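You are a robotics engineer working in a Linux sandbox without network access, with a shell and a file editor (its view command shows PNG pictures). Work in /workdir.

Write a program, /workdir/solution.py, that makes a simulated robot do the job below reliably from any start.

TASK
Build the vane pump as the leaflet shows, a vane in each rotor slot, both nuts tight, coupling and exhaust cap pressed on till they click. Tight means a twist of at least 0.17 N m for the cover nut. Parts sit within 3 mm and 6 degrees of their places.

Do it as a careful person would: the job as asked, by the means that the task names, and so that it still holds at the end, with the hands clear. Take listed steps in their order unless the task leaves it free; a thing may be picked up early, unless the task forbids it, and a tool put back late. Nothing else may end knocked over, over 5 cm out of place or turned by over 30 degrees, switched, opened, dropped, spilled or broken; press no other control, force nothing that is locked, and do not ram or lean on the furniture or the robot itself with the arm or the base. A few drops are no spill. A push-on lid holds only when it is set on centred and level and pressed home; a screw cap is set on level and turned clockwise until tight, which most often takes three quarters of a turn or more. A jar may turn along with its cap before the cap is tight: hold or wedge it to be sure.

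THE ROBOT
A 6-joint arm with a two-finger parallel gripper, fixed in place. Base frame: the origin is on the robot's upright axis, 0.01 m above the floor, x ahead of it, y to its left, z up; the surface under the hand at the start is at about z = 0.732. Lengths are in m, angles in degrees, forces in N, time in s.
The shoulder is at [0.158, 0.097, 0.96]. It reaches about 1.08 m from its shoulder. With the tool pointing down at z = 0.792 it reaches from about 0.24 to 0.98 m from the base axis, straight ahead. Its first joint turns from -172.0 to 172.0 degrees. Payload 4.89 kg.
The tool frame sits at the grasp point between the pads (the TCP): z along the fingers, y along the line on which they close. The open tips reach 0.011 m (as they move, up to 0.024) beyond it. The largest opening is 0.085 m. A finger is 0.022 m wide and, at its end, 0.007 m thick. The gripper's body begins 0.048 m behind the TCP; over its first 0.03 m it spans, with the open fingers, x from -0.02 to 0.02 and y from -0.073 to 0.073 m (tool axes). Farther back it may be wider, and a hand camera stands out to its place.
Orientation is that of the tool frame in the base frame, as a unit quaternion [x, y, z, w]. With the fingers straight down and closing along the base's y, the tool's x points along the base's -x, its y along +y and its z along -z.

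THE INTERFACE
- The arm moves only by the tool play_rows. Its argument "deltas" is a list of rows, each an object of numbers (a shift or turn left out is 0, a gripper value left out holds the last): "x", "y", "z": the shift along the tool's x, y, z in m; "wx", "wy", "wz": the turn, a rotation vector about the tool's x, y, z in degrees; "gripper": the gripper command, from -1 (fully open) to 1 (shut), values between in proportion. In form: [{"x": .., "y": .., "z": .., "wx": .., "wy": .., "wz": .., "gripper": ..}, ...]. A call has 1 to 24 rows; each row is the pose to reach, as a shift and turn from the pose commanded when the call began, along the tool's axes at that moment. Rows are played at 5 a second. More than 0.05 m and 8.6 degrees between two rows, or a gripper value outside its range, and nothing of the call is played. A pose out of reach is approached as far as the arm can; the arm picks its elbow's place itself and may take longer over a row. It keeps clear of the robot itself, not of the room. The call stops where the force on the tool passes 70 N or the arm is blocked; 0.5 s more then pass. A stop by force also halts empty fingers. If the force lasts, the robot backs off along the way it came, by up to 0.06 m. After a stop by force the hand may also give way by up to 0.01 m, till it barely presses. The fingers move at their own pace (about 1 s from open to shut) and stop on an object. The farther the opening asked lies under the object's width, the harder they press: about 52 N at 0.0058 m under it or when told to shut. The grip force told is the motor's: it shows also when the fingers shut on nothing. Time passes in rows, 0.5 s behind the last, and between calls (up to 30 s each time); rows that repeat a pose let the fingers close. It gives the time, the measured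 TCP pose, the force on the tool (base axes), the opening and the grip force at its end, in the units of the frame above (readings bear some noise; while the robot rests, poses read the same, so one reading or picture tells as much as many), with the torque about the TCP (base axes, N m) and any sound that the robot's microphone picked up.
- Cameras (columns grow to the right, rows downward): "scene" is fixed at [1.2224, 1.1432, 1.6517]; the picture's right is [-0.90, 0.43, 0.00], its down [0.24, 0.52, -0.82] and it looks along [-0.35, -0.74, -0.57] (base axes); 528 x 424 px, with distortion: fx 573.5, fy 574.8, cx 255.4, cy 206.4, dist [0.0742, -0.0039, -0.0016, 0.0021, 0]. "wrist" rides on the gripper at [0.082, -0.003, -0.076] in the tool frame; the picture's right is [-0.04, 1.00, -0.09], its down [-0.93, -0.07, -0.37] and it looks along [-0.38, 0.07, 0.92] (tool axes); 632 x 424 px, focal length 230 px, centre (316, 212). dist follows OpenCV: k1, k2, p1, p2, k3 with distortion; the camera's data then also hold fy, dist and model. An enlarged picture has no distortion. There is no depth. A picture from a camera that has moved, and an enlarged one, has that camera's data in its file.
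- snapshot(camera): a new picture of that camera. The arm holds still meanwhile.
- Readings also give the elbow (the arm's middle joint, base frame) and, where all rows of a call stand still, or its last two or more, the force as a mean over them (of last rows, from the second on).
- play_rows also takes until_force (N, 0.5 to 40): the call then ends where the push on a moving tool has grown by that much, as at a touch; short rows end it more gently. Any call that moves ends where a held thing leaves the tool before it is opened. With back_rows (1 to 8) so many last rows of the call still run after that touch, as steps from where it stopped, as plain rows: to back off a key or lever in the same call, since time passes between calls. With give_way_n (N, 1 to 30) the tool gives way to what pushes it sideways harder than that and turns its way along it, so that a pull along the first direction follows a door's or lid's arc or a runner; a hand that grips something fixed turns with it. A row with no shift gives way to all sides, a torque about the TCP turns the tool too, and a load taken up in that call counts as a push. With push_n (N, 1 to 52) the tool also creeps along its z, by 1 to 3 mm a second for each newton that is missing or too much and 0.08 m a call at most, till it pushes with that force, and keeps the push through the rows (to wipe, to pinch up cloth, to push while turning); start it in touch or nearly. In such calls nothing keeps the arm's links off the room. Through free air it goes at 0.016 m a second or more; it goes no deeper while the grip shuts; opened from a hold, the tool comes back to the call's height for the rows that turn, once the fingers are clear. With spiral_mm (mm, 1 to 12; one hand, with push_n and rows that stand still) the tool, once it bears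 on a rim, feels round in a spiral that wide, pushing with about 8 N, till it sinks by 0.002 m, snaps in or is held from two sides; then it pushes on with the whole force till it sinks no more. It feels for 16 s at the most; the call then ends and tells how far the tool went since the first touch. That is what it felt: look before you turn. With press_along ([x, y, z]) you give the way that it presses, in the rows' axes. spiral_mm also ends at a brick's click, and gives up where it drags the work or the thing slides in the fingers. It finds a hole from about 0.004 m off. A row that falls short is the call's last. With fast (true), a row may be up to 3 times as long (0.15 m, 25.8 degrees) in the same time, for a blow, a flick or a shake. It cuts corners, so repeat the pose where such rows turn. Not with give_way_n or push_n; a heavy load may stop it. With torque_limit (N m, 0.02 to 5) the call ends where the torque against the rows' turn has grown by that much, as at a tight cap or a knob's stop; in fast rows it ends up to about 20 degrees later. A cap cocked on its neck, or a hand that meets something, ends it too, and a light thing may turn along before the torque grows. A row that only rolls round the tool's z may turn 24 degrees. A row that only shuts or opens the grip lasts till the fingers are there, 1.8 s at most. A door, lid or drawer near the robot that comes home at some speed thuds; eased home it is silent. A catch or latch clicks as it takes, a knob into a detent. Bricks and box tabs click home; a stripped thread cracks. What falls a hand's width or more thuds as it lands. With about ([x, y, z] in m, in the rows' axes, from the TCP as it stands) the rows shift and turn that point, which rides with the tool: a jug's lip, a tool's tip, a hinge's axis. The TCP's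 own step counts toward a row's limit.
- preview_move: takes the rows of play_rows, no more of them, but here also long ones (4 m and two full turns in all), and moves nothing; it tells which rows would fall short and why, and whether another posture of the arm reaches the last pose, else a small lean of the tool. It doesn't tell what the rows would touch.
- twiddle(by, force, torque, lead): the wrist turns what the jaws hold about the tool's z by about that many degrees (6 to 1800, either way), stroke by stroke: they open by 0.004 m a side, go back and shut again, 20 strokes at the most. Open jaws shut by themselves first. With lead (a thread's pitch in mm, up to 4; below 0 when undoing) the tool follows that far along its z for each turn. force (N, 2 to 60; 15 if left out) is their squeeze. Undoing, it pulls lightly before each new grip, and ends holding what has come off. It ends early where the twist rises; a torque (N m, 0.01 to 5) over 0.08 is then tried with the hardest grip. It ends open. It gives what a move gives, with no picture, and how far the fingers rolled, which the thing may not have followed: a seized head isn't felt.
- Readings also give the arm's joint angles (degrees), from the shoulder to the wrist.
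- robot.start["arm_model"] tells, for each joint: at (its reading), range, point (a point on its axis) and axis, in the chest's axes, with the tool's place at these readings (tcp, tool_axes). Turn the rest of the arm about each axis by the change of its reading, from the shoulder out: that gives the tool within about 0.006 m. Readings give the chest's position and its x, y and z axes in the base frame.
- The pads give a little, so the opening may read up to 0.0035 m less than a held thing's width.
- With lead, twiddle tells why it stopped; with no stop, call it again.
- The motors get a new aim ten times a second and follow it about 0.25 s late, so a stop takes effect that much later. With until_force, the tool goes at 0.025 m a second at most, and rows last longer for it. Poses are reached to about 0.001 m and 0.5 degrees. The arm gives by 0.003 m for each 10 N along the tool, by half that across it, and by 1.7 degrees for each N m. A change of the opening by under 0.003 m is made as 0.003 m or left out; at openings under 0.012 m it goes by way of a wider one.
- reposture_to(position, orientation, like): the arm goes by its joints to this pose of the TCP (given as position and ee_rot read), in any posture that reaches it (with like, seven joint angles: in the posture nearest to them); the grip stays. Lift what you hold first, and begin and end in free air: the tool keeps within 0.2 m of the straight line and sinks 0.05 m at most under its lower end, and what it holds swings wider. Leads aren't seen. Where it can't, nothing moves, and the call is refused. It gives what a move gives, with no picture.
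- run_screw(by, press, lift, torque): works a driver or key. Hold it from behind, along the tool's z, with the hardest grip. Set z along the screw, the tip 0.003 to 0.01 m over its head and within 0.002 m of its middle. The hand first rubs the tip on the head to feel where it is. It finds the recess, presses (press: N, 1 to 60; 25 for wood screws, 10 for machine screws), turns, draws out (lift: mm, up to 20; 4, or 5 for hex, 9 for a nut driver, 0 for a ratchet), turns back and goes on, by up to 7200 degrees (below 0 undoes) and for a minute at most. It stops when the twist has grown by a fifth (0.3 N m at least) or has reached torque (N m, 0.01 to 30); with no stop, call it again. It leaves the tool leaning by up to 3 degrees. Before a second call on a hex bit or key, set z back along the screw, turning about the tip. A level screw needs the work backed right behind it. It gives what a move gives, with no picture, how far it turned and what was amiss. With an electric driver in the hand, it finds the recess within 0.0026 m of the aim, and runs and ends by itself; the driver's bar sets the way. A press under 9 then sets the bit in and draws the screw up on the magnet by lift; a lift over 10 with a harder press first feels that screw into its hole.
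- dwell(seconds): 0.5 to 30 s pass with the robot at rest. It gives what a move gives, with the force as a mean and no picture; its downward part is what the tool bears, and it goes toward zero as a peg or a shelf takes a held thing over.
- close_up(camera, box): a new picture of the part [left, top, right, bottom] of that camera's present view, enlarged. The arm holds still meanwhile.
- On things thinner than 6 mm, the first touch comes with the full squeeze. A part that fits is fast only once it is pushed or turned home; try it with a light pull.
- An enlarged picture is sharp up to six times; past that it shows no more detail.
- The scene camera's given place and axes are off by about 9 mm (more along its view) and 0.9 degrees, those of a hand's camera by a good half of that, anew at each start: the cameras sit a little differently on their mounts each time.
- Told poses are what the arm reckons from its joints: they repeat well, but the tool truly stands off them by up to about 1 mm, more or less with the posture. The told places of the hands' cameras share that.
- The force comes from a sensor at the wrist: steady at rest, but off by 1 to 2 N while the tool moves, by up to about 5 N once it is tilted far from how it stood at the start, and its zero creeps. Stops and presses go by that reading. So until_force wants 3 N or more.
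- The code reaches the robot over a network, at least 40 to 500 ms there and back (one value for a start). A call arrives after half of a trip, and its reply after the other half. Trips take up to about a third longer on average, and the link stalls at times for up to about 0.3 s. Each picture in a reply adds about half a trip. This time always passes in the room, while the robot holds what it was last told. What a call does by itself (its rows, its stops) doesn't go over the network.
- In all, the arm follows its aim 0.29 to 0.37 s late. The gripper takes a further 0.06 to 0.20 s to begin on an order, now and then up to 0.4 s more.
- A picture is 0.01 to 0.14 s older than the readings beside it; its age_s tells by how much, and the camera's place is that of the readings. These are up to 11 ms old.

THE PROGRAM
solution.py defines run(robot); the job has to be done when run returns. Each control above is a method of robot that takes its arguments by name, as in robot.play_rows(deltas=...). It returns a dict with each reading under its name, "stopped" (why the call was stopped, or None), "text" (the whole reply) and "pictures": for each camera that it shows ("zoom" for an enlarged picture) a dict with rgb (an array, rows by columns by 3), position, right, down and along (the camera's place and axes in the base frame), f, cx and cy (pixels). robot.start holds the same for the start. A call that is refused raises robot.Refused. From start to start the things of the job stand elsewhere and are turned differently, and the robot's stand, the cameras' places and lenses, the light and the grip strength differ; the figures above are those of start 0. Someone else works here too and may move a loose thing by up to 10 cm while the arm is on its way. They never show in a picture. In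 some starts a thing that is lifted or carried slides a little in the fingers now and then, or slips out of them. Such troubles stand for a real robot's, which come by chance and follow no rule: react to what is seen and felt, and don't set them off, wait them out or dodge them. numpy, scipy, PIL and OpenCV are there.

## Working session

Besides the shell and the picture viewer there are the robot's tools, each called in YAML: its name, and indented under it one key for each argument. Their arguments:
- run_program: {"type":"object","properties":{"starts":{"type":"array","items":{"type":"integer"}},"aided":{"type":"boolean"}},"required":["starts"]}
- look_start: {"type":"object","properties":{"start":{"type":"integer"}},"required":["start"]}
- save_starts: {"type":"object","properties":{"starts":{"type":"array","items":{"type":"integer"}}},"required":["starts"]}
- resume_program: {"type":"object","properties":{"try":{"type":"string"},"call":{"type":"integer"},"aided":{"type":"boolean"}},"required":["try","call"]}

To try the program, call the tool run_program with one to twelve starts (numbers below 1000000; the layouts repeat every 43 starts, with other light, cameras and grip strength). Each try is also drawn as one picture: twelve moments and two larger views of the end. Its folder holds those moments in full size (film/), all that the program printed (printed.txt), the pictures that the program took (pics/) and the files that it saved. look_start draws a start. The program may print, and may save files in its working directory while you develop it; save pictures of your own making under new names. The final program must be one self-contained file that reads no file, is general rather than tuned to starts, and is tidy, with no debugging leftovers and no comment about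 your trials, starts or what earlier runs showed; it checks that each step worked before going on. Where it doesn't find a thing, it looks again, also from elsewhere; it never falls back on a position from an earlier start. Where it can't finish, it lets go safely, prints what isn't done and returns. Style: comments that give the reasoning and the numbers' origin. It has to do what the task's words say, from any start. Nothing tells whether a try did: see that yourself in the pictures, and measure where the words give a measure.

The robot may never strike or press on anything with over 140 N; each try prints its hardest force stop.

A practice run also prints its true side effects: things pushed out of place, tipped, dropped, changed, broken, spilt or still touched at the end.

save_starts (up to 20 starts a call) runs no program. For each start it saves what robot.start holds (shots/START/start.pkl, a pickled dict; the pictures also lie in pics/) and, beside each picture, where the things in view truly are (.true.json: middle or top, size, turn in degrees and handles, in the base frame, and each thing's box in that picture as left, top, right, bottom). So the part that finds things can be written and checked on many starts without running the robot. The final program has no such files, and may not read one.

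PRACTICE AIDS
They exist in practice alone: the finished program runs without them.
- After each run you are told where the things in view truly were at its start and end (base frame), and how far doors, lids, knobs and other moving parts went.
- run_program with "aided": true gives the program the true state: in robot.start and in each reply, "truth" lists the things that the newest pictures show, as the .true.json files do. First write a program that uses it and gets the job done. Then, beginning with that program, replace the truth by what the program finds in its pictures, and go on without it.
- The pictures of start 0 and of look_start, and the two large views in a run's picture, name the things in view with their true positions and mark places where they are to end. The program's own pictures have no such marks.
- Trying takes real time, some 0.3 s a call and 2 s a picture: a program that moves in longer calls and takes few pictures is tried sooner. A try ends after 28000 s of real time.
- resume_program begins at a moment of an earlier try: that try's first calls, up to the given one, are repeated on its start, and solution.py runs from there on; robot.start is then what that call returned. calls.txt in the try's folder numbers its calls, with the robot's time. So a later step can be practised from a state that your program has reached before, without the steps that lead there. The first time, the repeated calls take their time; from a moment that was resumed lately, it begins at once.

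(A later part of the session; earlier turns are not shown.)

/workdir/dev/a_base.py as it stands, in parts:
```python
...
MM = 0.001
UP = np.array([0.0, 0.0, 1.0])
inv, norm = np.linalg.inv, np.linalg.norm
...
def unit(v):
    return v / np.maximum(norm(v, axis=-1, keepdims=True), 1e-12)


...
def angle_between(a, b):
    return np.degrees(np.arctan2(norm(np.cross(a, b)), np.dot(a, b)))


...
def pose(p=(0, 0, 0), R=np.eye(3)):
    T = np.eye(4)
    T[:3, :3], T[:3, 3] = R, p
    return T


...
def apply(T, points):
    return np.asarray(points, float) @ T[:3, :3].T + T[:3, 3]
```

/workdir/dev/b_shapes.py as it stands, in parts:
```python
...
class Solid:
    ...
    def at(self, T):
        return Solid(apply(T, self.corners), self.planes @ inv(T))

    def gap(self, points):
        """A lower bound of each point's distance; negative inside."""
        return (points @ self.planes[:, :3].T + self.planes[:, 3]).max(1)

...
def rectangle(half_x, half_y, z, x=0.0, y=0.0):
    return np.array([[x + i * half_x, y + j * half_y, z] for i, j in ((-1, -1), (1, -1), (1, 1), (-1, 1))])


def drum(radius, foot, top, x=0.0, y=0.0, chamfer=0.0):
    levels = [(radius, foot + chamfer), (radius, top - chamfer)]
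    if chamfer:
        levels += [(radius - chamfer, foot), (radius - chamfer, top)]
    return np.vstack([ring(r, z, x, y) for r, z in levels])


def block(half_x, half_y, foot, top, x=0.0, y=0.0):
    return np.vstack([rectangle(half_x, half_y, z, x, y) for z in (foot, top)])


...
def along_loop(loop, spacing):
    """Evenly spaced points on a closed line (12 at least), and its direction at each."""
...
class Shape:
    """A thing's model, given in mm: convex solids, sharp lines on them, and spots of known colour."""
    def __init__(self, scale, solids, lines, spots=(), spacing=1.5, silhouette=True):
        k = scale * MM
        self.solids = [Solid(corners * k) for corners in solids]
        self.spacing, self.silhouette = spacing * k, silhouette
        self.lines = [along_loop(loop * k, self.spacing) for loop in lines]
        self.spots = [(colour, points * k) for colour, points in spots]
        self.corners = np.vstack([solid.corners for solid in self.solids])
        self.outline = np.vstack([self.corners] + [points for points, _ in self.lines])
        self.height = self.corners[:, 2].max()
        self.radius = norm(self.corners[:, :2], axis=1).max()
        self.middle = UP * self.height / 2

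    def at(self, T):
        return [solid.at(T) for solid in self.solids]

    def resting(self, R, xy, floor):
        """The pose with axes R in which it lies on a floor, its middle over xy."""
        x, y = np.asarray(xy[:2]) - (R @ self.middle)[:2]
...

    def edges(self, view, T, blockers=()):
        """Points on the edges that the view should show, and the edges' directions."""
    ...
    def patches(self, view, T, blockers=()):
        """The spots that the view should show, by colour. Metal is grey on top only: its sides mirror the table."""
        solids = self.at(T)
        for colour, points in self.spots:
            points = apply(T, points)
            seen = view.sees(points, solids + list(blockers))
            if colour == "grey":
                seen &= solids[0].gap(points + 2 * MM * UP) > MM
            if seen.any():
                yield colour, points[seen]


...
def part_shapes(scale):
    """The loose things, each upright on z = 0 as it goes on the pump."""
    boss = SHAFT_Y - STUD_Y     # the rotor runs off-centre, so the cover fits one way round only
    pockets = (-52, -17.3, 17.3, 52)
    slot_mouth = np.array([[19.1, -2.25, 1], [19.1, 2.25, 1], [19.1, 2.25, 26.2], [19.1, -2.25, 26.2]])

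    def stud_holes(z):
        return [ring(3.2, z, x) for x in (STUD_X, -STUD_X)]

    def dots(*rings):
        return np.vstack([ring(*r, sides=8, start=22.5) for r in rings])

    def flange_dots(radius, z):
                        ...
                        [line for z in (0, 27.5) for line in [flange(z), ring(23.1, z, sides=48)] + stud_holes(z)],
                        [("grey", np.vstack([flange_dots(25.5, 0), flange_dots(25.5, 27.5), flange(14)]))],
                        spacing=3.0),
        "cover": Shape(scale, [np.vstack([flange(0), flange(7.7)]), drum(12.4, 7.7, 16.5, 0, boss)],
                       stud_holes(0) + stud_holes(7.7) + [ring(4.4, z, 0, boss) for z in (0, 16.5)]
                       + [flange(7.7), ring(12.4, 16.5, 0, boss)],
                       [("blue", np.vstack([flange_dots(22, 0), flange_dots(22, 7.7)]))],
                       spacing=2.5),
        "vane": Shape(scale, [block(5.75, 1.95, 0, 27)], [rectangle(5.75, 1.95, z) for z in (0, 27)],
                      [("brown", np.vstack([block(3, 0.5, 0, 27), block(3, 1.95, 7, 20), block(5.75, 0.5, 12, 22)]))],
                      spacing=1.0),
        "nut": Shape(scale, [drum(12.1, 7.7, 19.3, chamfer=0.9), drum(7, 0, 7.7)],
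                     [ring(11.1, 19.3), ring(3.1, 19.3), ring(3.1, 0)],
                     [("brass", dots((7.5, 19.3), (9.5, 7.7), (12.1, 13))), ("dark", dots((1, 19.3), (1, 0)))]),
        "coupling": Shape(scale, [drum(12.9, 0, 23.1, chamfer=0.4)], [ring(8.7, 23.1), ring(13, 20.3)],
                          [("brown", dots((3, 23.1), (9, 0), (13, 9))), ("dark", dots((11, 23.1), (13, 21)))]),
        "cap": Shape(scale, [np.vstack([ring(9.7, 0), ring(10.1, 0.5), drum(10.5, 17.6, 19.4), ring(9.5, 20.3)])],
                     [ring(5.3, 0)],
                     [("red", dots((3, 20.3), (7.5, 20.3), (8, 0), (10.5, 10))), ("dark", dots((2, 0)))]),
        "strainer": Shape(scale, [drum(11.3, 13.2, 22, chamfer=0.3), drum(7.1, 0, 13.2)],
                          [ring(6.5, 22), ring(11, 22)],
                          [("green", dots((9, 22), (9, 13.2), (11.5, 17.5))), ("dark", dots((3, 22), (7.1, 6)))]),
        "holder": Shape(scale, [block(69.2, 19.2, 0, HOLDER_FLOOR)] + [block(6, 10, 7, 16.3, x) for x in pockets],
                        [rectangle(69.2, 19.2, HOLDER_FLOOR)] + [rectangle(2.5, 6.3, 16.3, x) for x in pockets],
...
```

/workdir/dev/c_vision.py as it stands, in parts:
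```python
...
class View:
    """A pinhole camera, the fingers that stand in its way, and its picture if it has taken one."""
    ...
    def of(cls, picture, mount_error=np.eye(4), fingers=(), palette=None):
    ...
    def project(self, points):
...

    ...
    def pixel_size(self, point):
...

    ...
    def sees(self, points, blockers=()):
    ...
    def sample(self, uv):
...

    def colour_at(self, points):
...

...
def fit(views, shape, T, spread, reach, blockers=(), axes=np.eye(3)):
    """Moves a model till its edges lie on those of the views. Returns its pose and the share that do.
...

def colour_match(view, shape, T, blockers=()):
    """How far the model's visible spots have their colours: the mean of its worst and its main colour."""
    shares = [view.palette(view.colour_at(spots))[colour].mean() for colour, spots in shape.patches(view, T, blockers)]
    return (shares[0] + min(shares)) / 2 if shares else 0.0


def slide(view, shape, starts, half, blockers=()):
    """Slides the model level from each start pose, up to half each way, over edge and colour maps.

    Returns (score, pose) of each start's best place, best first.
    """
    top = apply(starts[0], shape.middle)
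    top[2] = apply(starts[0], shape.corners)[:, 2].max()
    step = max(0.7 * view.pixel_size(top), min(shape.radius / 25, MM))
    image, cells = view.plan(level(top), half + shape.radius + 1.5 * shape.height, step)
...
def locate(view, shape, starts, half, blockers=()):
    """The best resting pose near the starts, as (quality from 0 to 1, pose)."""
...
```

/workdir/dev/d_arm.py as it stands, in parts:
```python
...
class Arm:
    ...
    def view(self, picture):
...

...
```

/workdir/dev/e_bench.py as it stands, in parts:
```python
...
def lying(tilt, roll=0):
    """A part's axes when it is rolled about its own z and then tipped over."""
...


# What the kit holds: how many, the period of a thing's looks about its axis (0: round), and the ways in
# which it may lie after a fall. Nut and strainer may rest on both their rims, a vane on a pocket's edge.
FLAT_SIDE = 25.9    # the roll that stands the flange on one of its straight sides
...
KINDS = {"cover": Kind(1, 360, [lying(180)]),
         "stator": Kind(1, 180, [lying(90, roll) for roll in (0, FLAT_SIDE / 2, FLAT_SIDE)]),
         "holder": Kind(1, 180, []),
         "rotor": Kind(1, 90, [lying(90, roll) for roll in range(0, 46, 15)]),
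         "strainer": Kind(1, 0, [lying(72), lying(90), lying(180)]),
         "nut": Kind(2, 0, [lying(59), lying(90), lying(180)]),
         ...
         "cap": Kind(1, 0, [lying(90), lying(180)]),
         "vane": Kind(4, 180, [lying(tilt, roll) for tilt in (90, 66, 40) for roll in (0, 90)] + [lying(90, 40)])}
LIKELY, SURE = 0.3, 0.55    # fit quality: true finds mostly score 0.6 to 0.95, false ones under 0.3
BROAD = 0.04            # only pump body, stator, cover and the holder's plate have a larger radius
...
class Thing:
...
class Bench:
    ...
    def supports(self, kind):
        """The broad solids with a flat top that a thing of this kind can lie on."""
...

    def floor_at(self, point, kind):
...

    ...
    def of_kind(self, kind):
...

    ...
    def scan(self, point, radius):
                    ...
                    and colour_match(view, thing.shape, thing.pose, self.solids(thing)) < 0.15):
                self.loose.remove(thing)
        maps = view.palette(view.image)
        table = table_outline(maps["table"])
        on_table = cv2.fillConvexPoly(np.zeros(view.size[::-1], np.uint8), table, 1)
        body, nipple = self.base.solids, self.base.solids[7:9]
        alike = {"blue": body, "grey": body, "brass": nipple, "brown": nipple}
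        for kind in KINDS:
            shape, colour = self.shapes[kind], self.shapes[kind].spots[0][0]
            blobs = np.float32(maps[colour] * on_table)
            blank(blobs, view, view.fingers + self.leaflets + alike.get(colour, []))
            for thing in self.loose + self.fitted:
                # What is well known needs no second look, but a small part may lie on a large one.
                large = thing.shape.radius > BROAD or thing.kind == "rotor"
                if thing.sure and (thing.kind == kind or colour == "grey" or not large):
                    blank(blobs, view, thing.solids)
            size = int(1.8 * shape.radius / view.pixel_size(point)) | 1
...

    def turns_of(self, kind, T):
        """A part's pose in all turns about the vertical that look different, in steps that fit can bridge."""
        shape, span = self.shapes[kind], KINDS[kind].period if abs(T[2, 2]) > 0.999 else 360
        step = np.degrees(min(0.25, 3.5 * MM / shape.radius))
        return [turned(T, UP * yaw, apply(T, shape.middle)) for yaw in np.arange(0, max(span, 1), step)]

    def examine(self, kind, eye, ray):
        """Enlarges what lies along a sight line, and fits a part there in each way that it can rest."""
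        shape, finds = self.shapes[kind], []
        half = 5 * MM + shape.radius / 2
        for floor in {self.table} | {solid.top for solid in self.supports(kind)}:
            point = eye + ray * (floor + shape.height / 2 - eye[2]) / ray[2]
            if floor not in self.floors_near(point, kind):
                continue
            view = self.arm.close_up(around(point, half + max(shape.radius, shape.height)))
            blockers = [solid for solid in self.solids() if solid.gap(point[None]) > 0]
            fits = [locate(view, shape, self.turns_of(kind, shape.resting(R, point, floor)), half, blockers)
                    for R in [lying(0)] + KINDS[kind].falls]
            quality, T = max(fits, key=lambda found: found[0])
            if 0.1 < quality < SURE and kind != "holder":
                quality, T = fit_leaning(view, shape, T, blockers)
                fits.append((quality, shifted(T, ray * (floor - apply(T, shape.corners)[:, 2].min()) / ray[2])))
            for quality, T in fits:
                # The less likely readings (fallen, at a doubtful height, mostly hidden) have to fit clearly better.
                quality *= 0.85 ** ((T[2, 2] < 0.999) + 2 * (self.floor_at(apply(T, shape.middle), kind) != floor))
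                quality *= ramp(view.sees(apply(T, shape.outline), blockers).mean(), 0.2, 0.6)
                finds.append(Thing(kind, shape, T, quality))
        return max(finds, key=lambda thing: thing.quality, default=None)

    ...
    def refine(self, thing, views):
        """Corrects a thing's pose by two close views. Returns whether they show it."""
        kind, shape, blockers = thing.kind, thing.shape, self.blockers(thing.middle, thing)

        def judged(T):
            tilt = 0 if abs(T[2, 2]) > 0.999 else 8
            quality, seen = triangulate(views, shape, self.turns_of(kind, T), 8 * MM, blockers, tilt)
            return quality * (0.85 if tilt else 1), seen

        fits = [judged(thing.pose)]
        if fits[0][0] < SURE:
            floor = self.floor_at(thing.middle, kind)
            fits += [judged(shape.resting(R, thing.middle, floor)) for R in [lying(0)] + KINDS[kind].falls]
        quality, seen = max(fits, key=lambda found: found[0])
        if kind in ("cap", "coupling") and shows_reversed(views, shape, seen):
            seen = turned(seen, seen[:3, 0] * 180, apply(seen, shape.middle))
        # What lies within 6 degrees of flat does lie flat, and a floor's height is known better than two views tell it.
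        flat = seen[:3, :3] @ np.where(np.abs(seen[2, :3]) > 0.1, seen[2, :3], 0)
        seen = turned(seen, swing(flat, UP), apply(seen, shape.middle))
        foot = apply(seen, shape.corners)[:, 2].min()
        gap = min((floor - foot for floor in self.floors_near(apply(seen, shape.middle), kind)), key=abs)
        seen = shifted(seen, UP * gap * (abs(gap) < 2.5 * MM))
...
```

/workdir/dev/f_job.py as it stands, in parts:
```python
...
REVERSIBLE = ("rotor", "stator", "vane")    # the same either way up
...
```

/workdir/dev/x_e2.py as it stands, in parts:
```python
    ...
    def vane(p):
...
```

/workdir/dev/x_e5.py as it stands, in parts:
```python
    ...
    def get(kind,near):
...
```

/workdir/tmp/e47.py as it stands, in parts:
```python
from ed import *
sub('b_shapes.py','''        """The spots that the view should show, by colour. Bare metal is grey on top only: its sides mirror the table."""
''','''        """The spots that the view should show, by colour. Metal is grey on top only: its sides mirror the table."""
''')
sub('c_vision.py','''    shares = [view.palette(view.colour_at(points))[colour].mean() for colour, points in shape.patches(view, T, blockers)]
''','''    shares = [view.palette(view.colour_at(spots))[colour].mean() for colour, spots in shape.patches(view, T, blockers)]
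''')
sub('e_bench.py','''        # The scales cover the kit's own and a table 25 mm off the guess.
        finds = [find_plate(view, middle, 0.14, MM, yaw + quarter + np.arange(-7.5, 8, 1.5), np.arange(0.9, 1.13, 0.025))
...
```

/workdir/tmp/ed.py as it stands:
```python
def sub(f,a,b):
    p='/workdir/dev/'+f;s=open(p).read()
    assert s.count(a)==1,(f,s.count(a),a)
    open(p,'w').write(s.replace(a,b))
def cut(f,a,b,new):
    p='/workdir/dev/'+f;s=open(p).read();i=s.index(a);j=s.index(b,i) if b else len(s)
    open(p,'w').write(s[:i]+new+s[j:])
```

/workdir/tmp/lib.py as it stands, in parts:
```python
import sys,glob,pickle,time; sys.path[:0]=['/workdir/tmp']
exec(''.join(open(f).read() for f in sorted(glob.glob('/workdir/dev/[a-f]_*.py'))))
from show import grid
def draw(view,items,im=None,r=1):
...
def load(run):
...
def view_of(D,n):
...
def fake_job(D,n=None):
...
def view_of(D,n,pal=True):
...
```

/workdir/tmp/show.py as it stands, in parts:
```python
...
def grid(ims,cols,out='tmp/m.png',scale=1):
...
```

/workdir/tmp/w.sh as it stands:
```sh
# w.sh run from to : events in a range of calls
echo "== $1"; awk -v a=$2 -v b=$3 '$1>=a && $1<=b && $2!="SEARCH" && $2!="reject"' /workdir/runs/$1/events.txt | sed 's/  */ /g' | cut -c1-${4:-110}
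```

```bash
cd /workdir && cat tmp/t_tr.py tmp/pp.py; for a in "104 486 590 nut" "115 663 900 nut" "123 798 866 strainer" "123 1037 1160 coupling"; do set -- $a; echo "== $1"; awk -v a=$2 -v b=$3 '$1>=a && $1<=b' runs/041_start$1/events.txt | grep $4 | sed 's/  */ /g' | cut -c1-100 | awk '$2=="reject"{if(r++>3)next} $2!="reject"{r=0} {print}' | head -16; done
```

```text
from lib import *
# t_tr.py run a b name : trace of a true thing in the tool frame
D=load(sys.argv[1]);L=D['log']
for i in range(int(sys.argv[2]),int(sys.argv[3])+1):
    l=L[i-1];r=l['reply'];T,w=pose_at(D,i)
    ts=[t for t in r.get('truth') or [] if sys.argv[4] in t['name']];t=ts and min(ts,key=lambda t:norm(t['centre']-T[:3,3]))
    print(i,l['call'][:5],l['tag'],r.get('time'),(apply(inv(D['B']),T[:3,3])/MM).round(1),w,r.get('grip_force'),r.get('contact_force'),t and ((apply(inv(T),t['centre'])/MM).round(),t['tilt']),(r.get('stopped') or '')[:50])
from lib import *
# pp.py cols scale run:n,n,a-b ...
ims=[]
for a in sys.argv[3:]:
    run,ns=a.split(':');L=load(run[:4]+'start'+run[4:])['log']
    for p in ns.split(','):
        lo,hi=(p.split('-')*2)[:2] if '-' not in p else p.split('-')
        for i in range(int(lo),int(hi)+1):
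            l=L[i-1]
            if l['call'] in('close_up','snapshot'):
                im=cv2.imdecode(list(l['reply']['pictures'].values())[0]['rgb'],1);cv2.putText(im,f"{run[4:]}:{i} {l['tag']}",(4,22),0,0.8,(255,0,255),2);ims.append(im)
grid(ims,int(sys.argv[1]),scale=float(sys.argv[2]))
== 104
490 measure nut 0.59 [ 0.2 -0.5 0. ] err[-0.2 0.6 0.4] yaw0 tilt0/0
495 picked nut cost 1.27 lean 0 direct True w 24.50 H [-0.1 0.1 20.9]
497 DROP nut [275. 38. 57.]
501 admit nut 0.39 [334. 75. 13.] 
502 reject nut 0.04 [411. 40. 12.] 
503 reject nut 0.17 [287. 3. 12.] 
508 SEARCH nut True
512 measure nut 0.48 [-0.1 0.8 -2.8] 
521 picked nut cost 8.13 lean 35 direct False w 24.50 H [-0.9 -0. 20.5]
530 reject nut 0.09 [357. 74. 11.] 
531 reject nut 0.08 [420. 34. 12.] 
532 reject nut 0.03 [281. 1. 12.] 
537 reject nut 0.18 [358. 68. 12.] 
588 SEARCH nut False
588 FAILED nut notfound
== 115
667 measure nut 0.68 [ 0.1 -0.6 0. ] err[ 0.1 1. -0.3] yaw-0 tilt0/0
675 picked nut cost 1.27 lean 0 direct True w 22.70 H [-0.3 0. 20.6]
677 DROP nut [ 118. -171. 80.]
681 admit nut 0.87 [ 176. -140. 9.] 
721 reject nut 0.05 [304. 9. 12.] 
733 reject nut 0.01 [176. -20. 12.] 
741 SEARCH nut False
741 FAILED nut notfound
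746 measure nut 0.70 [-0. -0.4 0. ] 
755 picked nut cost 1.27 lean 0 direct True w 22.70 H [-0.1 -0.1 21.4]
757 DROP nut [ 176. -140. 83.]
760 admit nut 0.48 [ 234. -154. 9.] 
761 reject nut 0.03 [330. 23. 12.] 
771 SEARCH nut True
776 measure nut 0.43 [-1.2 0.1 0. ] 
781 picked nut cost 8.13 lean 35 direct False w 23.20 H [-0.4 -0. 21.3]
== 123
802 measure strainer 0.63 [-0.4 0.2 0. ] err[-0.3 0.4 -0.2] yaw0 tilt0/0
810 picked strainer cost 1.80 lean 0 direct True w 22.50 H [ 0. 0.1 27.9]
812 DROP strainer [ 217. -104. 67.]
816 admit strainer 0.51 [ 254. -177. 10.] err[ 0.1 0. -0.1] yaw-0 tilt72/73
818 SEARCH strainer True
826 admit strainer 0.49 [ 253. -177. 11.] err[-0.1 0.5 0.3] yaw-0 tilt78/73
829 admit strainer 0.55 [ 253. -177. 10.] err[ 0.1 0.3 -0.1] yaw0 tilt72/73
833 reject strainer 0.53 [ 254. -177. 10.] 
849 admit strainer 0.72 [ 253. -177. 10.] err[ 0.2 0.6 -0.1] yaw0 tilt72/73
853 reject strainer 0.54 [ 254. -177. 10.] 
859 reject strainer 0.56 [ 254. -177. 10.] 
864 SEARCH strainer False
864 FAILED strainer notfound
== 123
1043 measure coupling 0.87 [0.4 0.1 0. ] err[-0.5 0.4 -0.7] yaw0 tilt0/0
1052 picked coupling cost 0.78 lean 0 direct True w 25.20 H [-0.3 -0. 17.8]
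1054 DROP coupling [96. 19. 81.]
1057 reject coupling 0.26 [277. 114. 13.] 
1058 reject coupling 0.07 [183. -18. 13.] 
1067 admit coupling 0.34 [277. 114. 13.] err[0.1 0.2 0.2] yaw-0 tilt88/90
1068 reject coupling 0.06 [175. -24. 13.] 
1079 reject coupling 0.06 [185. -19. 13.] 
1080 reject coupling 0.31 [277. 114. 13.] 
1081 reject coupling 0.15 [-210. -30. 16.] 
1158 SEARCH coupling False
1158 FAILED coupling notfound
```

```bash
cd /workdir && sh tmp/w.sh 041_start123 817 824; sh tmp/w.sh 041_start104 521 529; sh tmp/w.sh 041_start115 781 800;  python tmp/pp.py 4 0.55 041_104:512,530,537 041_115:776,792-793 041_88:730,777 041_123:1057,1067 041_97:123,127
```

```text
== 041_start123
818 admit vane 0.76 [199. -60. 14.] err[ 0.2 -0.1 -0.7] yaw-2 tilt0/0
821 RAISE travel there is no clear way for the arm
== 041_start104
521 picked nut cost 8.13 lean 35 direct False w 24.50 H [-0.9 -0. 20.5]
523 hold [ 0.1 0.2 -0. ] [-0. 0. 0.6] err[ 0.3 0.1 -0.3] yaw0 tilt90/90
527 put_down [360. 80. 3.]
== 041_start115
781 picked nut cost 8.13 lean 35 direct False w 23.20 H [-0.4 -0. 21.3]
783 hold [-2.8 0. 2.9] [-0. 3.2 0.2] 
787 put_down [ 200. -120. 3.]
790 admit nut 0.49 [ 199. -120. 12.] 
791 admit cap 0.66 [ 126. -104. 10.] 
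793 admit vane 0.63 [ 282. -100. 2.] 
```

View /workdir/tmp/m.png

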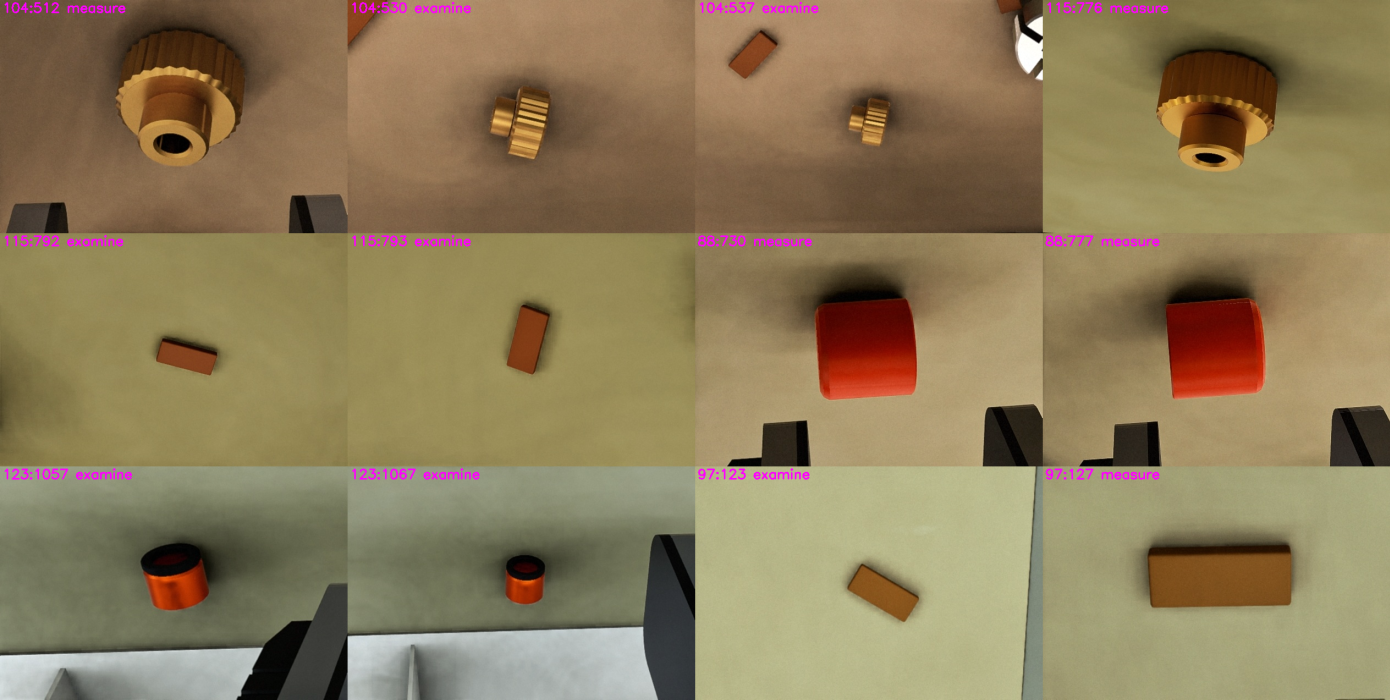

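```bash
cd /workdir
cat > tmp/t_b0.py <<'E'
from lib import *
# collects examine pictures and measure pairs of fallen parts with truth
TN={'slotted rotor':'rotor','iron stator':'stator','pump cover':'cover','pump vane':'vane','inlet strainer':'strainer','cover nut':'nut','drive coupling':'coupling','exhaust cap':'cap'}
out=[]
for d in sorted(glob.glob('/workdir/runs/039_*')+glob.glob('/workdir/runs/04[01]_*')):
    run=d.split('/')[-1];D=load(run);L=D['log'];seen={}
    for n,l in enumerate(L,1):
        if l['call']!='close_up' or l['tag'] not in('examine','measure'): continue
        ns=[n]
        if l['tag']=='measure':
            m=[i for i in range(max(1,n-6),n) if L[i-1]['call']=='close_up' and L[i-1]['tag']=='measure']
            if not m: continue
            ns=[m[-1],n]
        v=View.of(dict(l['reply']['pictures']['zoom'],rgb=np.zeros((1,1,3))),D['E']);sz=cv2.imdecode(l['reply']['pictures']['zoom']['rgb'],0).shape[::-1]
        ray=unit(v.ray(np.array(sz)/2))
        for t in l['reply'].get('truth') or []:
            if t['name'] in TN and t['tilt']>10 and norm(np.cross(t['centre']-v.eye,ray))<0.008:
                key=(l['tag'],t['name'],tuple(np.round(np.array(t['centre'])/0.004)))
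                seen[key]=seen.get(key,0)+1
                if seen[key]<=2: out.append((run,ns,TN[t['name']],t))
print(len(out));pickle.dump(out,open('/workdir/tmp/b0.pkl','wb'))
E
python tmp/t_b0.py
cat > tmp/t_b1.py <<'E'
from lib import *
from collections import defaultdict
from multiprocessing import Pool
cv2.setNumThreads(1)
C=pickle.load(open('/workdir/tmp/b0.pkl','rb'));kinds=sys.argv[2:]
def one(run):
    D=load(run);res=[]
    for r,ns,kind,tr in C:
        if r!=run or kinds and kind not in kinds: continue
        j=fake_job(D);b=j.bench;vs=[view_of(D,n) for n in ns];v=vs[0]
        b.loose=b.of_kind('holder');b.fitted=[];j.arm.close_up=lambda p:v
        t=b.examine(kind,v.eye,np.array(tr['centre'])+[0.002,-0.001,0]-v.eye)
        if t and len(ns)>1:
            t.quality=float(b.refine(t,vs))
        if t: res.append((run,ns,kind,float(t.quality),norm(t.middle-tr['centre'])/MM,angle_between(t.pose[:3,2],UP),tr['tilt'],t.pose))
    return res
if __name__=='__main__':
    R=sum(Pool(2).map(one,sorted({c[0] for c in C}),1),[]);pickle.dump(R,open('/workdir/tmp/'+sys.argv[1],'wb'))
    S=defaultdict(list)
    for run,ns,kind,q,e,a,b,_ in R:
        da=min(abs(a-b),abs(180-a-b)) if kind in REVERSIBLE or len(ns)==1 else abs(a-b)
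        S[kind,len(ns)].append((q>0.3,e<(4 if len(ns)==1 else 2.2),da<8,q))
    for k in sorted(S): A=np.array(S[k]);print(k,len(A),'found %.2f pos %.2f tilt %.2f q %.2f'%tuple(A.mean(0)),'all %.2f'%A[:,:3].min(1).mean())
E
export OMP_NUM_THREADS=1 OPENBLAS_NUM_THREADS=1; time python tmp/t_b1.py b1_old.pkl
```

```text
410
('cap', 1) 25 found 1.00 pos 1.00 tilt 0.92 q 0.59 all 0.92
('cap', 2) 18 found 1.00 pos 0.94 tilt 0.94 q 1.00 all 0.89
('coupling', 1) 11 found 0.55 pos 1.00 tilt 0.64 q 0.37 all 0.45
('coupling', 2) 5 found 0.80 pos 0.80 tilt 0.80 q 0.80 all 0.80
('nut', 1) 36 found 0.67 pos 0.92 tilt 0.92 q 0.38 all 0.61
('nut', 2) 18 found 1.00 pos 1.00 tilt 1.00 q 1.00 all 1.00
('rotor', 1) 6 found 0.83 pos 0.67 tilt 0.83 q 0.56 all 0.67
('rotor', 2) 2 found 1.00 pos 1.00 tilt 1.00 q 1.00 all 1.00
('stator', 1) 1 found 1.00 pos 1.00 tilt 1.00 q 0.89 all 1.00
('stator', 2) 2 found 1.00 pos 1.00 tilt 1.00 q 1.00 all 1.00
('strainer', 1) 7 found 1.00 pos 1.00 tilt 1.00 q 0.47 all 1.00
('strainer', 2) 7 found 1.00 pos 1.00 tilt 1.00 q 1.00 all 1.00
('vane', 1) 146 found 1.00 pos 0.88 tilt 0.89 q 0.63 all 0.84
('vane', 2) 126 found 1.00 pos 0.71 tilt 0.94 q 1.00 all 0.71
real	4m24.513s
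user	7m35.302s
sys	0m20.623s
```

```bash
cd /workdir && cat > tmp/e48.py <<'E'
from ed import *
cut('b_shapes.py','''        """The spots that the view should show, by colour.''','''            if seen.any():''','''        """The spots that the view should show at more than a grazing angle, by colour."""
        def facing(directions):
            return np.min([solid.gap(points + 3 * MM * directions) for solid in solids], 0) / (3 * MM)

        solids = self.at(T)
        for colour, points in self.spots:
            points = apply(T, points)
            seen = view.sees(points, solids + list(blockers)) & (facing(unit(view.eye - points)) > 0.35)
            if colour == "grey":    # the sides of bare metal mirror the table
                seen &= facing(UP) > 0.5
''')
sub('b_shapes.py','''        "vane": Shape(scale, [block(5.75, 1.95, 0, 27)], [rectangle(5.75, 1.95, z) for z in (0, 27)],
''','''        "vane": Shape(scale, [vane], [vane[:4], vane[4:], vane[[0, 1, 5, 4]], vane[[2, 3, 7, 6]]],
''')
sub('b_shapes.py','''    pockets = (-52, -17.3, 17.3, 52)
''','''    pockets, vane = (-52, -17.3, 17.3, 52), block(5.75, 1.95, 0, 27)
''')
E
cd tmp && python e48.py && cd .. && cat > tmp/t_b2.py <<'E'
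from lib import *
R=pickle.load(open('/workdir/tmp/'+sys.argv[1],'rb'));ims=[];Ds={};cnt={}
for run,ns,kind,q,e,a,bt,T in R:
    da=min(abs(a-bt),abs(180-a-bt)) if kind in REVERSIBLE or len(ns)==1 else abs(a-bt)
    if kind not in sys.argv[2:] or (q>0.3 and e<(4 if len(ns)==1 else 2.2) and da<8): continue
    key=(run,kind,len(ns),ns[0]//60);cnt[key]=cnt.get(key,0)+1
    if cnt[key]>1 or len(ims)>=20: continue
    if run not in Ds: Ds={run:load(run)}
    D=Ds[run];v=view_of(D,ns[-1]);sh=part_shapes(D['s'])[kind]
    s=fit([v],sh,T,[0]*6,MM)[1];cs=[(c,round(float(v.palette(v.colour_at(P))[c].mean()),1)) for c,P in sh.patches(v,T)]
    print(len(ims),run,ns,kind,'q%.2f e%.1f tilt %d/%d share %.2f'%(q,e,a,bt,s),cs)
    im=draw(v,[(sh.edges(v,T)[0],(0,255,0))]+[(P,(0,0,255)) for c,P in sh.patches(v,T)],r=0 if len(ns)==1 else 1);c=v.project(apply(T,sh.middle));h=0.024/v.pixel_size(apply(T,sh.middle))
    im=cv2.resize(cv2.getRectSubPix(im,(int(2*h),int(2*h)),tuple(c.tolist())),(280,280));cv2.putText(im,str(len(ims)),(4,22),0,0.8,(255,0,255),2);ims.append(im)
grid(ims,5,scale=1)
E
export OMP_NUM_THREADS=1 OPENBLAS_NUM_THREADS=1; time python tmp/t_b1.py b1.pkl nut coupling cap strainer; python tmp/t_b2.py b1.pkl nut coupling cap strainer
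```

```text
('cap', 1) 25 found 1.00 pos 1.00 tilt 1.00 q 0.63 all 1.00
('cap', 2) 18 found 1.00 pos 0.94 tilt 1.00 q 1.00 all 0.94
('coupling', 1) 11 found 0.82 pos 1.00 tilt 0.91 q 0.47 all 0.73
('coupling', 2) 5 found 0.80 pos 0.80 tilt 0.80 q 0.80 all 0.80
('nut', 1) 36 found 1.00 pos 0.97 tilt 0.94 q 0.50 all 0.94
('nut', 2) 18 found 1.00 pos 1.00 tilt 1.00 q 1.00 all 1.00
('strainer', 1) 7 found 1.00 pos 1.00 tilt 1.00 q 0.52 all 1.00
('strainer', 2) 7 found 1.00 pos 1.00 tilt 1.00 q 1.00 all 1.00
0 039_start32 [433] nut q0.41 e6.3 tilt 58/90 share 0.48 [('brass', 1.0)]
1 039_start32 [541] nut q0.47 e1.0 tilt 81/90 share 0.55 [('brass', 1.0)]
2 039_start32 [738] coupling q0.33 e2.7 tilt 158/90 share 0.45 [('brown', 0.8), ('dark', 0.9)]
3 039_start32 [743, 745] coupling q0.00 e2.9 tilt 156/90 share 0.13 [('brown', 0.3), ('dark', 0.7)]
4 039_start36 [519, 521] cap q1.00 e2.5 tilt 90/90 share 0.74 [('red', 1.0), ('dark', 1.0)]
5 041_start123 [1057] coupling q0.20 e0.4 tilt 89/90 share 0.69 [('brown', 0.3), ('dark', 1.0)]
real	0m29.888s
user	0m51.641s
sys	0m0.991s
```

View /workdir/tmp/m.png

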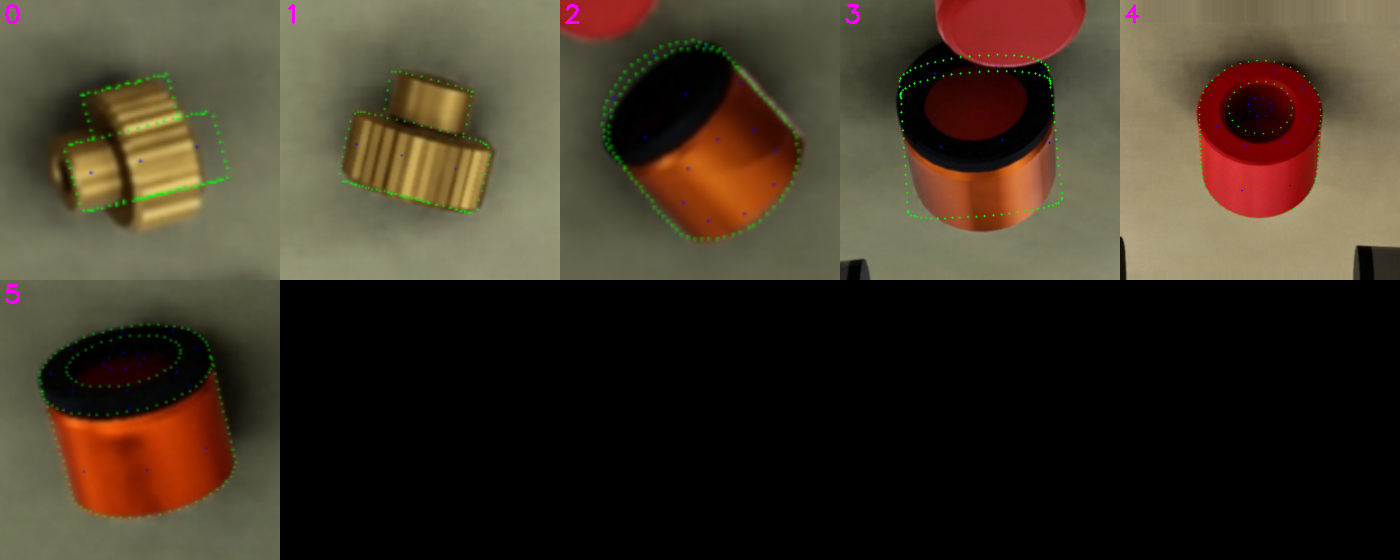

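```bash
cd /workdir && cat > tmp/e49.py <<'E'
from ed import *
sub('b_shapes.py','''[("brown", dots((3, 23.1), (9, 0), (13, 9))), ("dark", dots((11, 23.1), (13, 21)))]),''',
'''[("brown", np.vstack([dots((3, 23.1), (9, 0)), drum(12.9, 5, 14)])),
                           ("dark", dots((11, 23.1), (13, 21.5)))]),''')
sub('e_bench.py','''Nut and strainer may rest on both their rims, a vane on a pocket's edge.''','''Nut and strainer may rest on both their rims.''')
sub('e_bench.py','''[lying(tilt, roll) for tilt in (90, 66, 40) for roll in (0, 90)] + [lying(90, 40)])}
''','''[lying(90), lying(90, 90)])}
PROPPED_VANE = [lying(tilt, roll) for tilt in (66, 40) for roll in (0, 90)] + [lying(90, 40)]
''')
sub('e_bench.py','''    def turns_of(self, kind, T):''','''    def rests(self, kind, point, floor):
        """The ways in which a part can lie at a place. A vane may also lean on an edge, if there is one near."""
        propped = kind == "vane" and any(solid.gap(point[None]) < 0.015 for solid in self.supports(kind))
        return [self.shapes[kind].resting(R, point, floor)
                for R in [lying(0)] + KINDS[kind].falls + PROPPED_VANE * propped]

    def turns_of(self, kind, T):''')
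sub('e_bench.py','''            fits = [locate(view, shape, self.turns_of(kind, shape.resting(R, point, floor)), half, blockers)
                    for R in [lying(0)] + KINDS[kind].falls]
''','''            fits = [locate(view, shape, self.turns_of(kind, T), half, blockers) for T in self.rests(kind, point, floor)]
''')
sub('e_bench.py','''        if fits[0][0] < SURE:
            floor = self.floor_at(thing.middle, kind)
            fits += [judged(shape.resting(R, thing.middle, floor)) for R in [lying(0)] + KINDS[kind].falls]
''','''        if not Thing(kind, shape, fits[0][1], fits[0][0]).sure:
            fits += [judged(T) for T in self.rests(kind, thing.middle, self.floor_at(thing.middle, kind))]
''')
E
cd tmp && python e49.py && cd .. && export OMP_NUM_THREADS=1 OPENBLAS_NUM_THREADS=1; time python tmp/t_b1.py b1.pkl coupling vane; python tmp/t_b2.py b1.pkl coupling vane
```

```text
('coupling', 1) 11 found 1.00 pos 1.00 tilt 1.00 q 0.51 all 1.00
('coupling', 2) 5 found 1.00 pos 1.00 tilt 1.00 q 1.00 all 1.00
('vane', 1) 146 found 1.00 pos 0.90 tilt 0.92 q 0.67 all 0.86
('vane', 2) 126 found 1.00 pos 0.96 tilt 0.98 q 1.00 all 0.96
0 039_start32 [63] vane q0.51 e5.9 tilt 89/90 share 0.60 [('brown', 1.0)]
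1 039_start32 [185] vane q0.53 e13.1 tilt 0/90 share 0.53 [('brown', 1.0)]
2 039_start37 [71] vane q0.58 e2.0 tilt 89/66 share 0.63 [('brown', 1.0)]
3 039_start37 [204, 206] vane q1.00 e11.9 tilt 0/66 share 0.52 [('brown', 0.7)]
4 039_start37 [317] vane q0.60 e6.3 tilt 65/66 share 0.71 [('brown', 1.0)]
5 039_start37 [323, 325] vane q1.00 e2.4 tilt 89/90 share 0.86 [('brown', 1.0)]
6 039_start37 [363, 365] vane q1.00 e2.4 tilt 90/90 share 0.65 [('brown', 0.9)]
7 039_start37 [376] vane q0.64 e5.6 tilt 65/67 share 0.76 [('brown', 1.0)]
8 041_start104 [240] vane q0.52 e4.0 tilt 90/90 share 0.61 [('brown', 1.0)]
9 041_start109 [86] vane q0.62 e9.3 tilt 14/90 share 0.65 [('brown', 1.0)]
10 041_start115 [493] vane q0.58 e5.9 tilt 90/72 share 0.58 [('brown', 1.0)]
11 041_start123 [86, 88] vane q1.00 e7.4 tilt 0/90 share 0.37 [('brown', 1.0)]
12 041_start123 [224] vane q0.66 e15.6 tilt 0/90 share 0.66 [('brown', 1.0)]
13 041_start88 [341] vane q0.55 e5.1 tilt 90/90 share 0.65 [('brown', 1.0)]
14 041_start97 [86] vane q0.57 e1.6 tilt 90/113 share 0.57 [('brown', 1.0)]
15 041_start97 [248] vane q0.66 e3.8 tilt 90/110 share 0.66 [('brown', 1.0)]
16 041_start97 [323] vane q0.54 e4.9 tilt 89/90 share 0.63 [('brown', 1.0)]
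17 041_start97 [378] vane q0.59 e4.9 tilt 89/110 share 0.74 [('brown', 0.9)]
real	2m59.379s
user	5m16.748s
sys	0m13.016s
```

View /workdir/tmp/m.png

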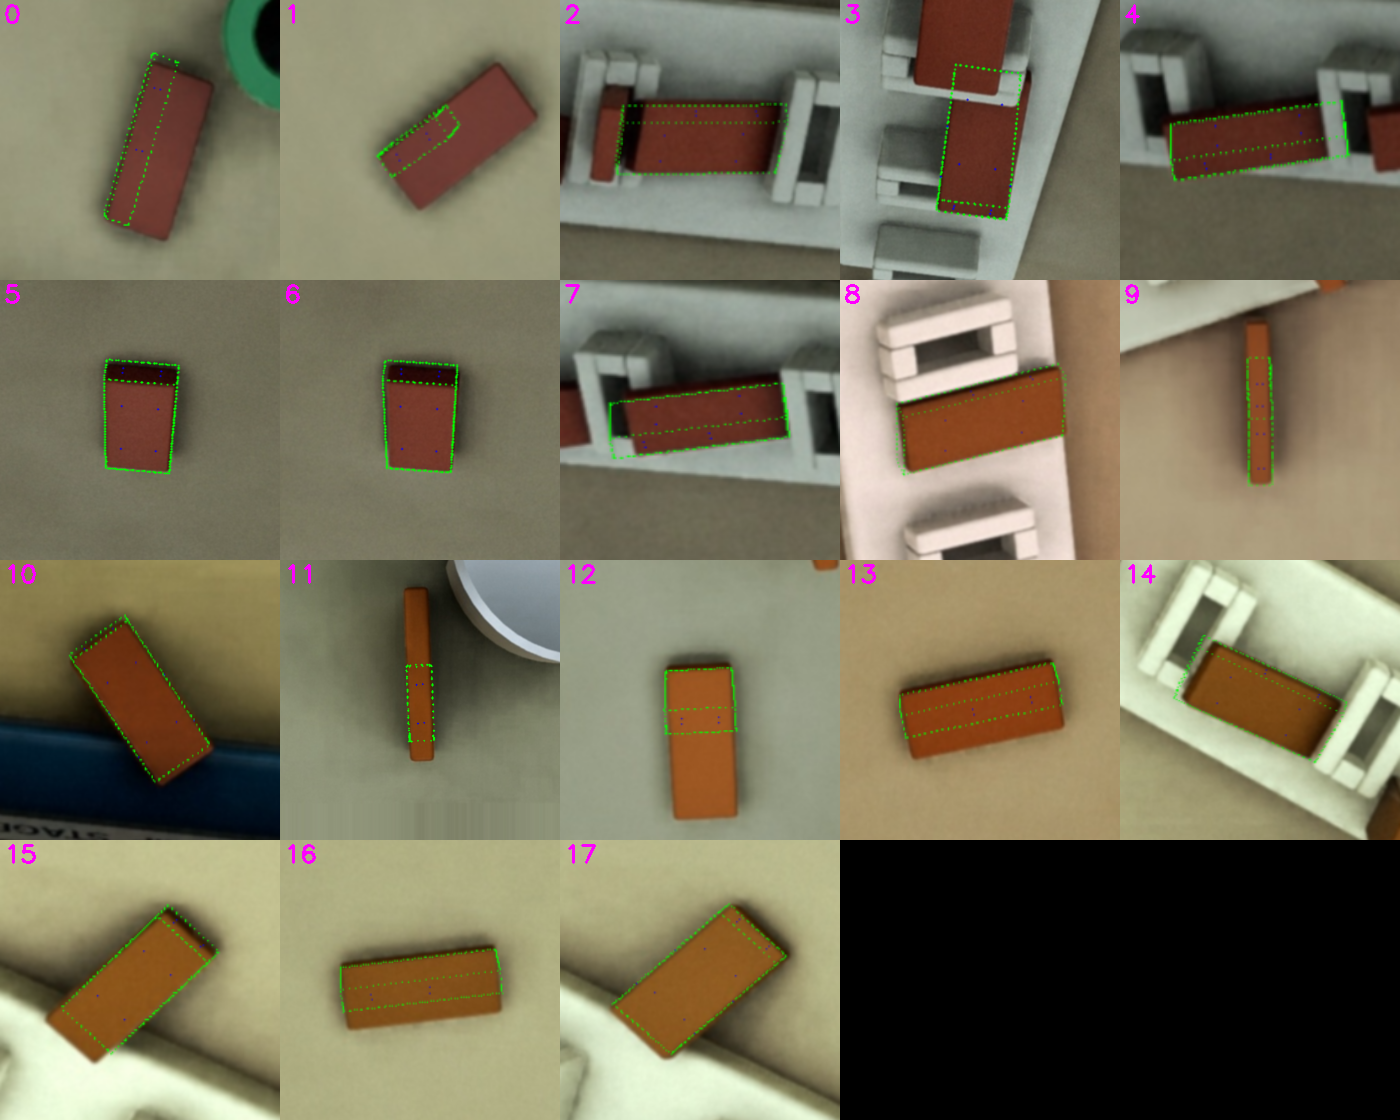

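```bash
cd /workdir && cat > tmp/e50.py <<'E'
from ed import *
cut('c_vision.py','''def colour_match(''','''def slide(''','''def colour_match(view, shape, T, blockers=()):
    """How far the model's visible spots have their colours: the mean of its worst and its main colour."""
    shares = [view.palette(view.colour_at(spots))[colour].mean() for colour, spots in shape.patches(view, T, blockers)]
    match = (shares[0] + min(shares)) / 2 if shares else 0.0
    if shape.colour not in ("grey", "blue"):    # the pump's own colours may well show round a part
        # Where the colour goes on 1.5 mm beyond the outline, the model covers only a piece of the part.
        outline, along = along_loop(cv2.convexHull(np.float32(view.project(apply(T, shape.corners))))[:, 0], 3)
        beyond = outline + along[:, ::-1] * [1, -1] * 1.5 * MM / view.pixel_size(T[:3, 3])
        match *= 1 - view.palette(view.sample(beyond[None]))[shape.colour].mean()
    return match


''')
sub('b_shapes.py','''        self.spots = [(colour, points * k) for colour, points in spots]
''','''        self.spots = [(colour, points * k) for colour, points in spots]
        self.colour = spots[0][0] if spots else None    # its main one
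''')
sub('e_bench.py','self.shapes[kind].spots[0][0]','self.shapes[kind].colour')
sub('b_shapes.py','[vane[:4], vane[4:], vane[[0, 1, 5, 4]], vane[[2, 3, 7, 6]]]','[vane[[0, 1, 5, 4]], vane[[2, 3, 7, 6]]]')
E
cd tmp && python e50.py && cd .. && python - <<'E'
s=open('/workdir/tmp/t_b0.py').read()
s=s.replace("t['tilt']>10 and","(t['tilt']>10 or run[:3] in('040','037')) and").replace("'/workdir/runs/039_*'","'/workdir/runs/03[79]_*'")
open('/workdir/tmp/t_b0.py','w').write(s)
s=open('/workdir/tmp/t_b1.py').read()
s=s.replace("S[kind,len(ns)]","S[b>10,kind,len(ns)]").replace("if r!=run or kinds and kind not in kinds: continue","if r!=run or kinds and kind not in kinds and not('up' in kinds and tr['tilt']<=10): continue")
s=s.replace("b.loose=b.of_kind('holder');","b.loose=[h for h in b.of_kind('holder')];")
open('/workdir/tmp/t_b1.py','w').write(s)
s=open('/workdir/tmp/lib.py').read()
s=s.replace("import sys,glob,pickle,time;","import os,sys,glob,pickle,time;").replace("glob.glob('/workdir/dev/[a-f]_*.py')","glob.glob(os.environ.get('DEV','/workdir/dev')+'/[a-f]_*.py')")
open('/workdir/tmp/lib.py','w').write(s)
E
python tmp/t_b0.py; export OMP_NUM_THREADS=1 OPENBLAS_NUM_THREADS=1; DEV=/workdir/tmp/dev_bak40 python tmp/t_b1.py b1_old.pkl up; echo; time python tmp/t_b1.py b1.pkl
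```

```text
790
(False, 'cap', 1) 23 found 1.00 pos 1.00 tilt 1.00 q 0.80 all 1.00
(False, 'cap', 2) 15 found 1.00 pos 1.00 tilt 1.00 q 1.00 all 1.00
(False, 'coupling', 1) 16 found 1.00 pos 1.00 tilt 1.00 q 0.74 all 1.00
(False, 'coupling', 2) 15 found 1.00 pos 1.00 tilt 1.00 q 1.00 all 1.00
(False, 'cover', 1) 4 found 1.00 pos 1.00 tilt 1.00 q 0.91 all 1.00
(False, 'cover', 2) 17 found 1.00 pos 0.88 tilt 1.00 q 1.00 all 0.88
(False, 'nut', 1) 29 found 1.00 pos 1.00 tilt 1.00 q 0.78 all 1.00
(False, 'nut', 2) 29 found 1.00 pos 1.00 tilt 1.00 q 1.00 all 1.00
(False, 'rotor', 1) 18 found 1.00 pos 1.00 tilt 1.00 q 0.65 all 1.00
(False, 'rotor', 2) 15 found 1.00 pos 1.00 tilt 1.00 q 1.00 all 1.00
(False, 'stator', 1) 5 found 1.00 pos 1.00 tilt 1.00 q 0.90 all 1.00
(False, 'stator', 2) 14 found 1.00 pos 1.00 tilt 1.00 q 1.00 all 1.00
(False, 'strainer', 1) 16 found 1.00 pos 1.00 tilt 1.00 q 0.67 all 1.00
(False, 'strainer', 2) 13 found 1.00 pos 1.00 tilt 1.00 q 1.00 all 1.00
(False, 'vane', 1) 99 found 1.00 pos 0.93 tilt 0.92 q 0.67 all 0.90
(False, 'vane', 2) 40 found 1.00 pos 1.00 tilt 1.00 q 1.00 all 1.00
Still running in the background as job /tmp/bash_jobs.1000/9b8a58b3504b (pid 9949).
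```

```bash
cd /workdir && tail -n +18 /tmp/bash_jobs.1000/9b8a58b3504b/stdout | tr -d "'(),"; python - <<'E'
import pickle
R=pickle.load(open('/workdir/tmp/b1.pkl','rb'))
for r in R:
    if r[2]=='cover' and r[4]>1.8: print(r[:7])
E
```

```text
False cap 1 23 found 1.00 pos 1.00 tilt 1.00 q 0.88 all 1.00
False cap 2 15 found 1.00 pos 1.00 tilt 1.00 q 1.00 all 1.00
False coupling 1 16 found 1.00 pos 1.00 tilt 1.00 q 0.79 all 1.00
False coupling 2 15 found 1.00 pos 1.00 tilt 1.00 q 1.00 all 1.00
False cover 1 4 found 1.00 pos 1.00 tilt 1.00 q 0.91 all 1.00
False cover 2 17 found 1.00 pos 0.88 tilt 1.00 q 1.00 all 0.88
False nut 1 29 found 1.00 pos 1.00 tilt 1.00 q 0.82 all 1.00
False nut 2 29 found 1.00 pos 1.00 tilt 1.00 q 1.00 all 1.00
False rotor 1 18 found 1.00 pos 1.00 tilt 1.00 q 0.78 all 1.00
False rotor 2 15 found 1.00 pos 1.00 tilt 1.00 q 1.00 all 1.00
False stator 1 5 found 1.00 pos 1.00 tilt 1.00 q 0.90 all 1.00
False stator 2 14 found 1.00 pos 1.00 tilt 1.00 q 1.00 all 1.00
False strainer 1 16 found 1.00 pos 1.00 tilt 1.00 q 0.76 all 1.00
False strainer 2 13 found 1.00 pos 1.00 tilt 1.00 q 1.00 all 1.00
False vane 1 99 found 1.00 pos 0.97 tilt 1.00 q 0.75 all 0.97
False vane 2 40 found 1.00 pos 0.93 tilt 1.00 q 1.00 all 0.93
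True cap 1 31 found 1.00 pos 1.00 tilt 1.00 q 0.64 all 1.00
True cap 2 24 found 1.00 pos 0.96 tilt 1.00 q 1.00 all 0.96
True coupling 1 11 found 1.00 pos 1.00 tilt 1.00 q 0.51 all 1.00
True coupling 2 5 found 1.00 pos 1.00 tilt 1.00 q 1.00 all 1.00
True nut 1 36 found 1.00 pos 1.00 tilt 0.97 q 0.50 all 0.97
True nut 2 18 found 1.00 pos 1.00 tilt 1.00 q 1.00 all 1.00
True rotor 1 6 found 1.00 pos 1.00 tilt 1.00 q 0.61 all 1.00
True rotor 2 2 found 1.00 pos 1.00 tilt 1.00 q 1.00 all 1.00
True stator 1 1 found 1.00 pos 1.00 tilt 1.00 q 0.89 all 1.00
True stator 2 2 found 1.00 pos 0.50 tilt 1.00 q 1.00 all 0.50
True strainer 1 7 found 1.00 pos 1.00 tilt 1.00 q 0.52 all 1.00
True strainer 2 7 found 1.00 pos 1.00 tilt 1.00 q 1.00 all 1.00
True vane 1 146 found 1.00 pos 0.92 tilt 0.93 q 0.68 all 0.91
True vane 2 126 found 1.00 pos 0.96 tilt 0.98 q 1.00 all 0.96
('037_start15', [212, 214], 'cover', 1.0, np.float64(2.288262225408452), np.float64(3.942642381670227e-08), 0)
('037_start22', [29], 'cover', 0.9276315789473685, np.float64(1.8037912138919059), np.float64(1.0560053945093508e-08), 0)
('037_start22', [201, 203], 'cover', 1.0, np.float64(2.322831430986473), np.float64(4.2485182004555004e-08), 0)
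('037_start22', [217, 219], 'cover', 1.0, np.float64(2.031200524586099), np.float64(3.987254470988693e-08), 0)
```

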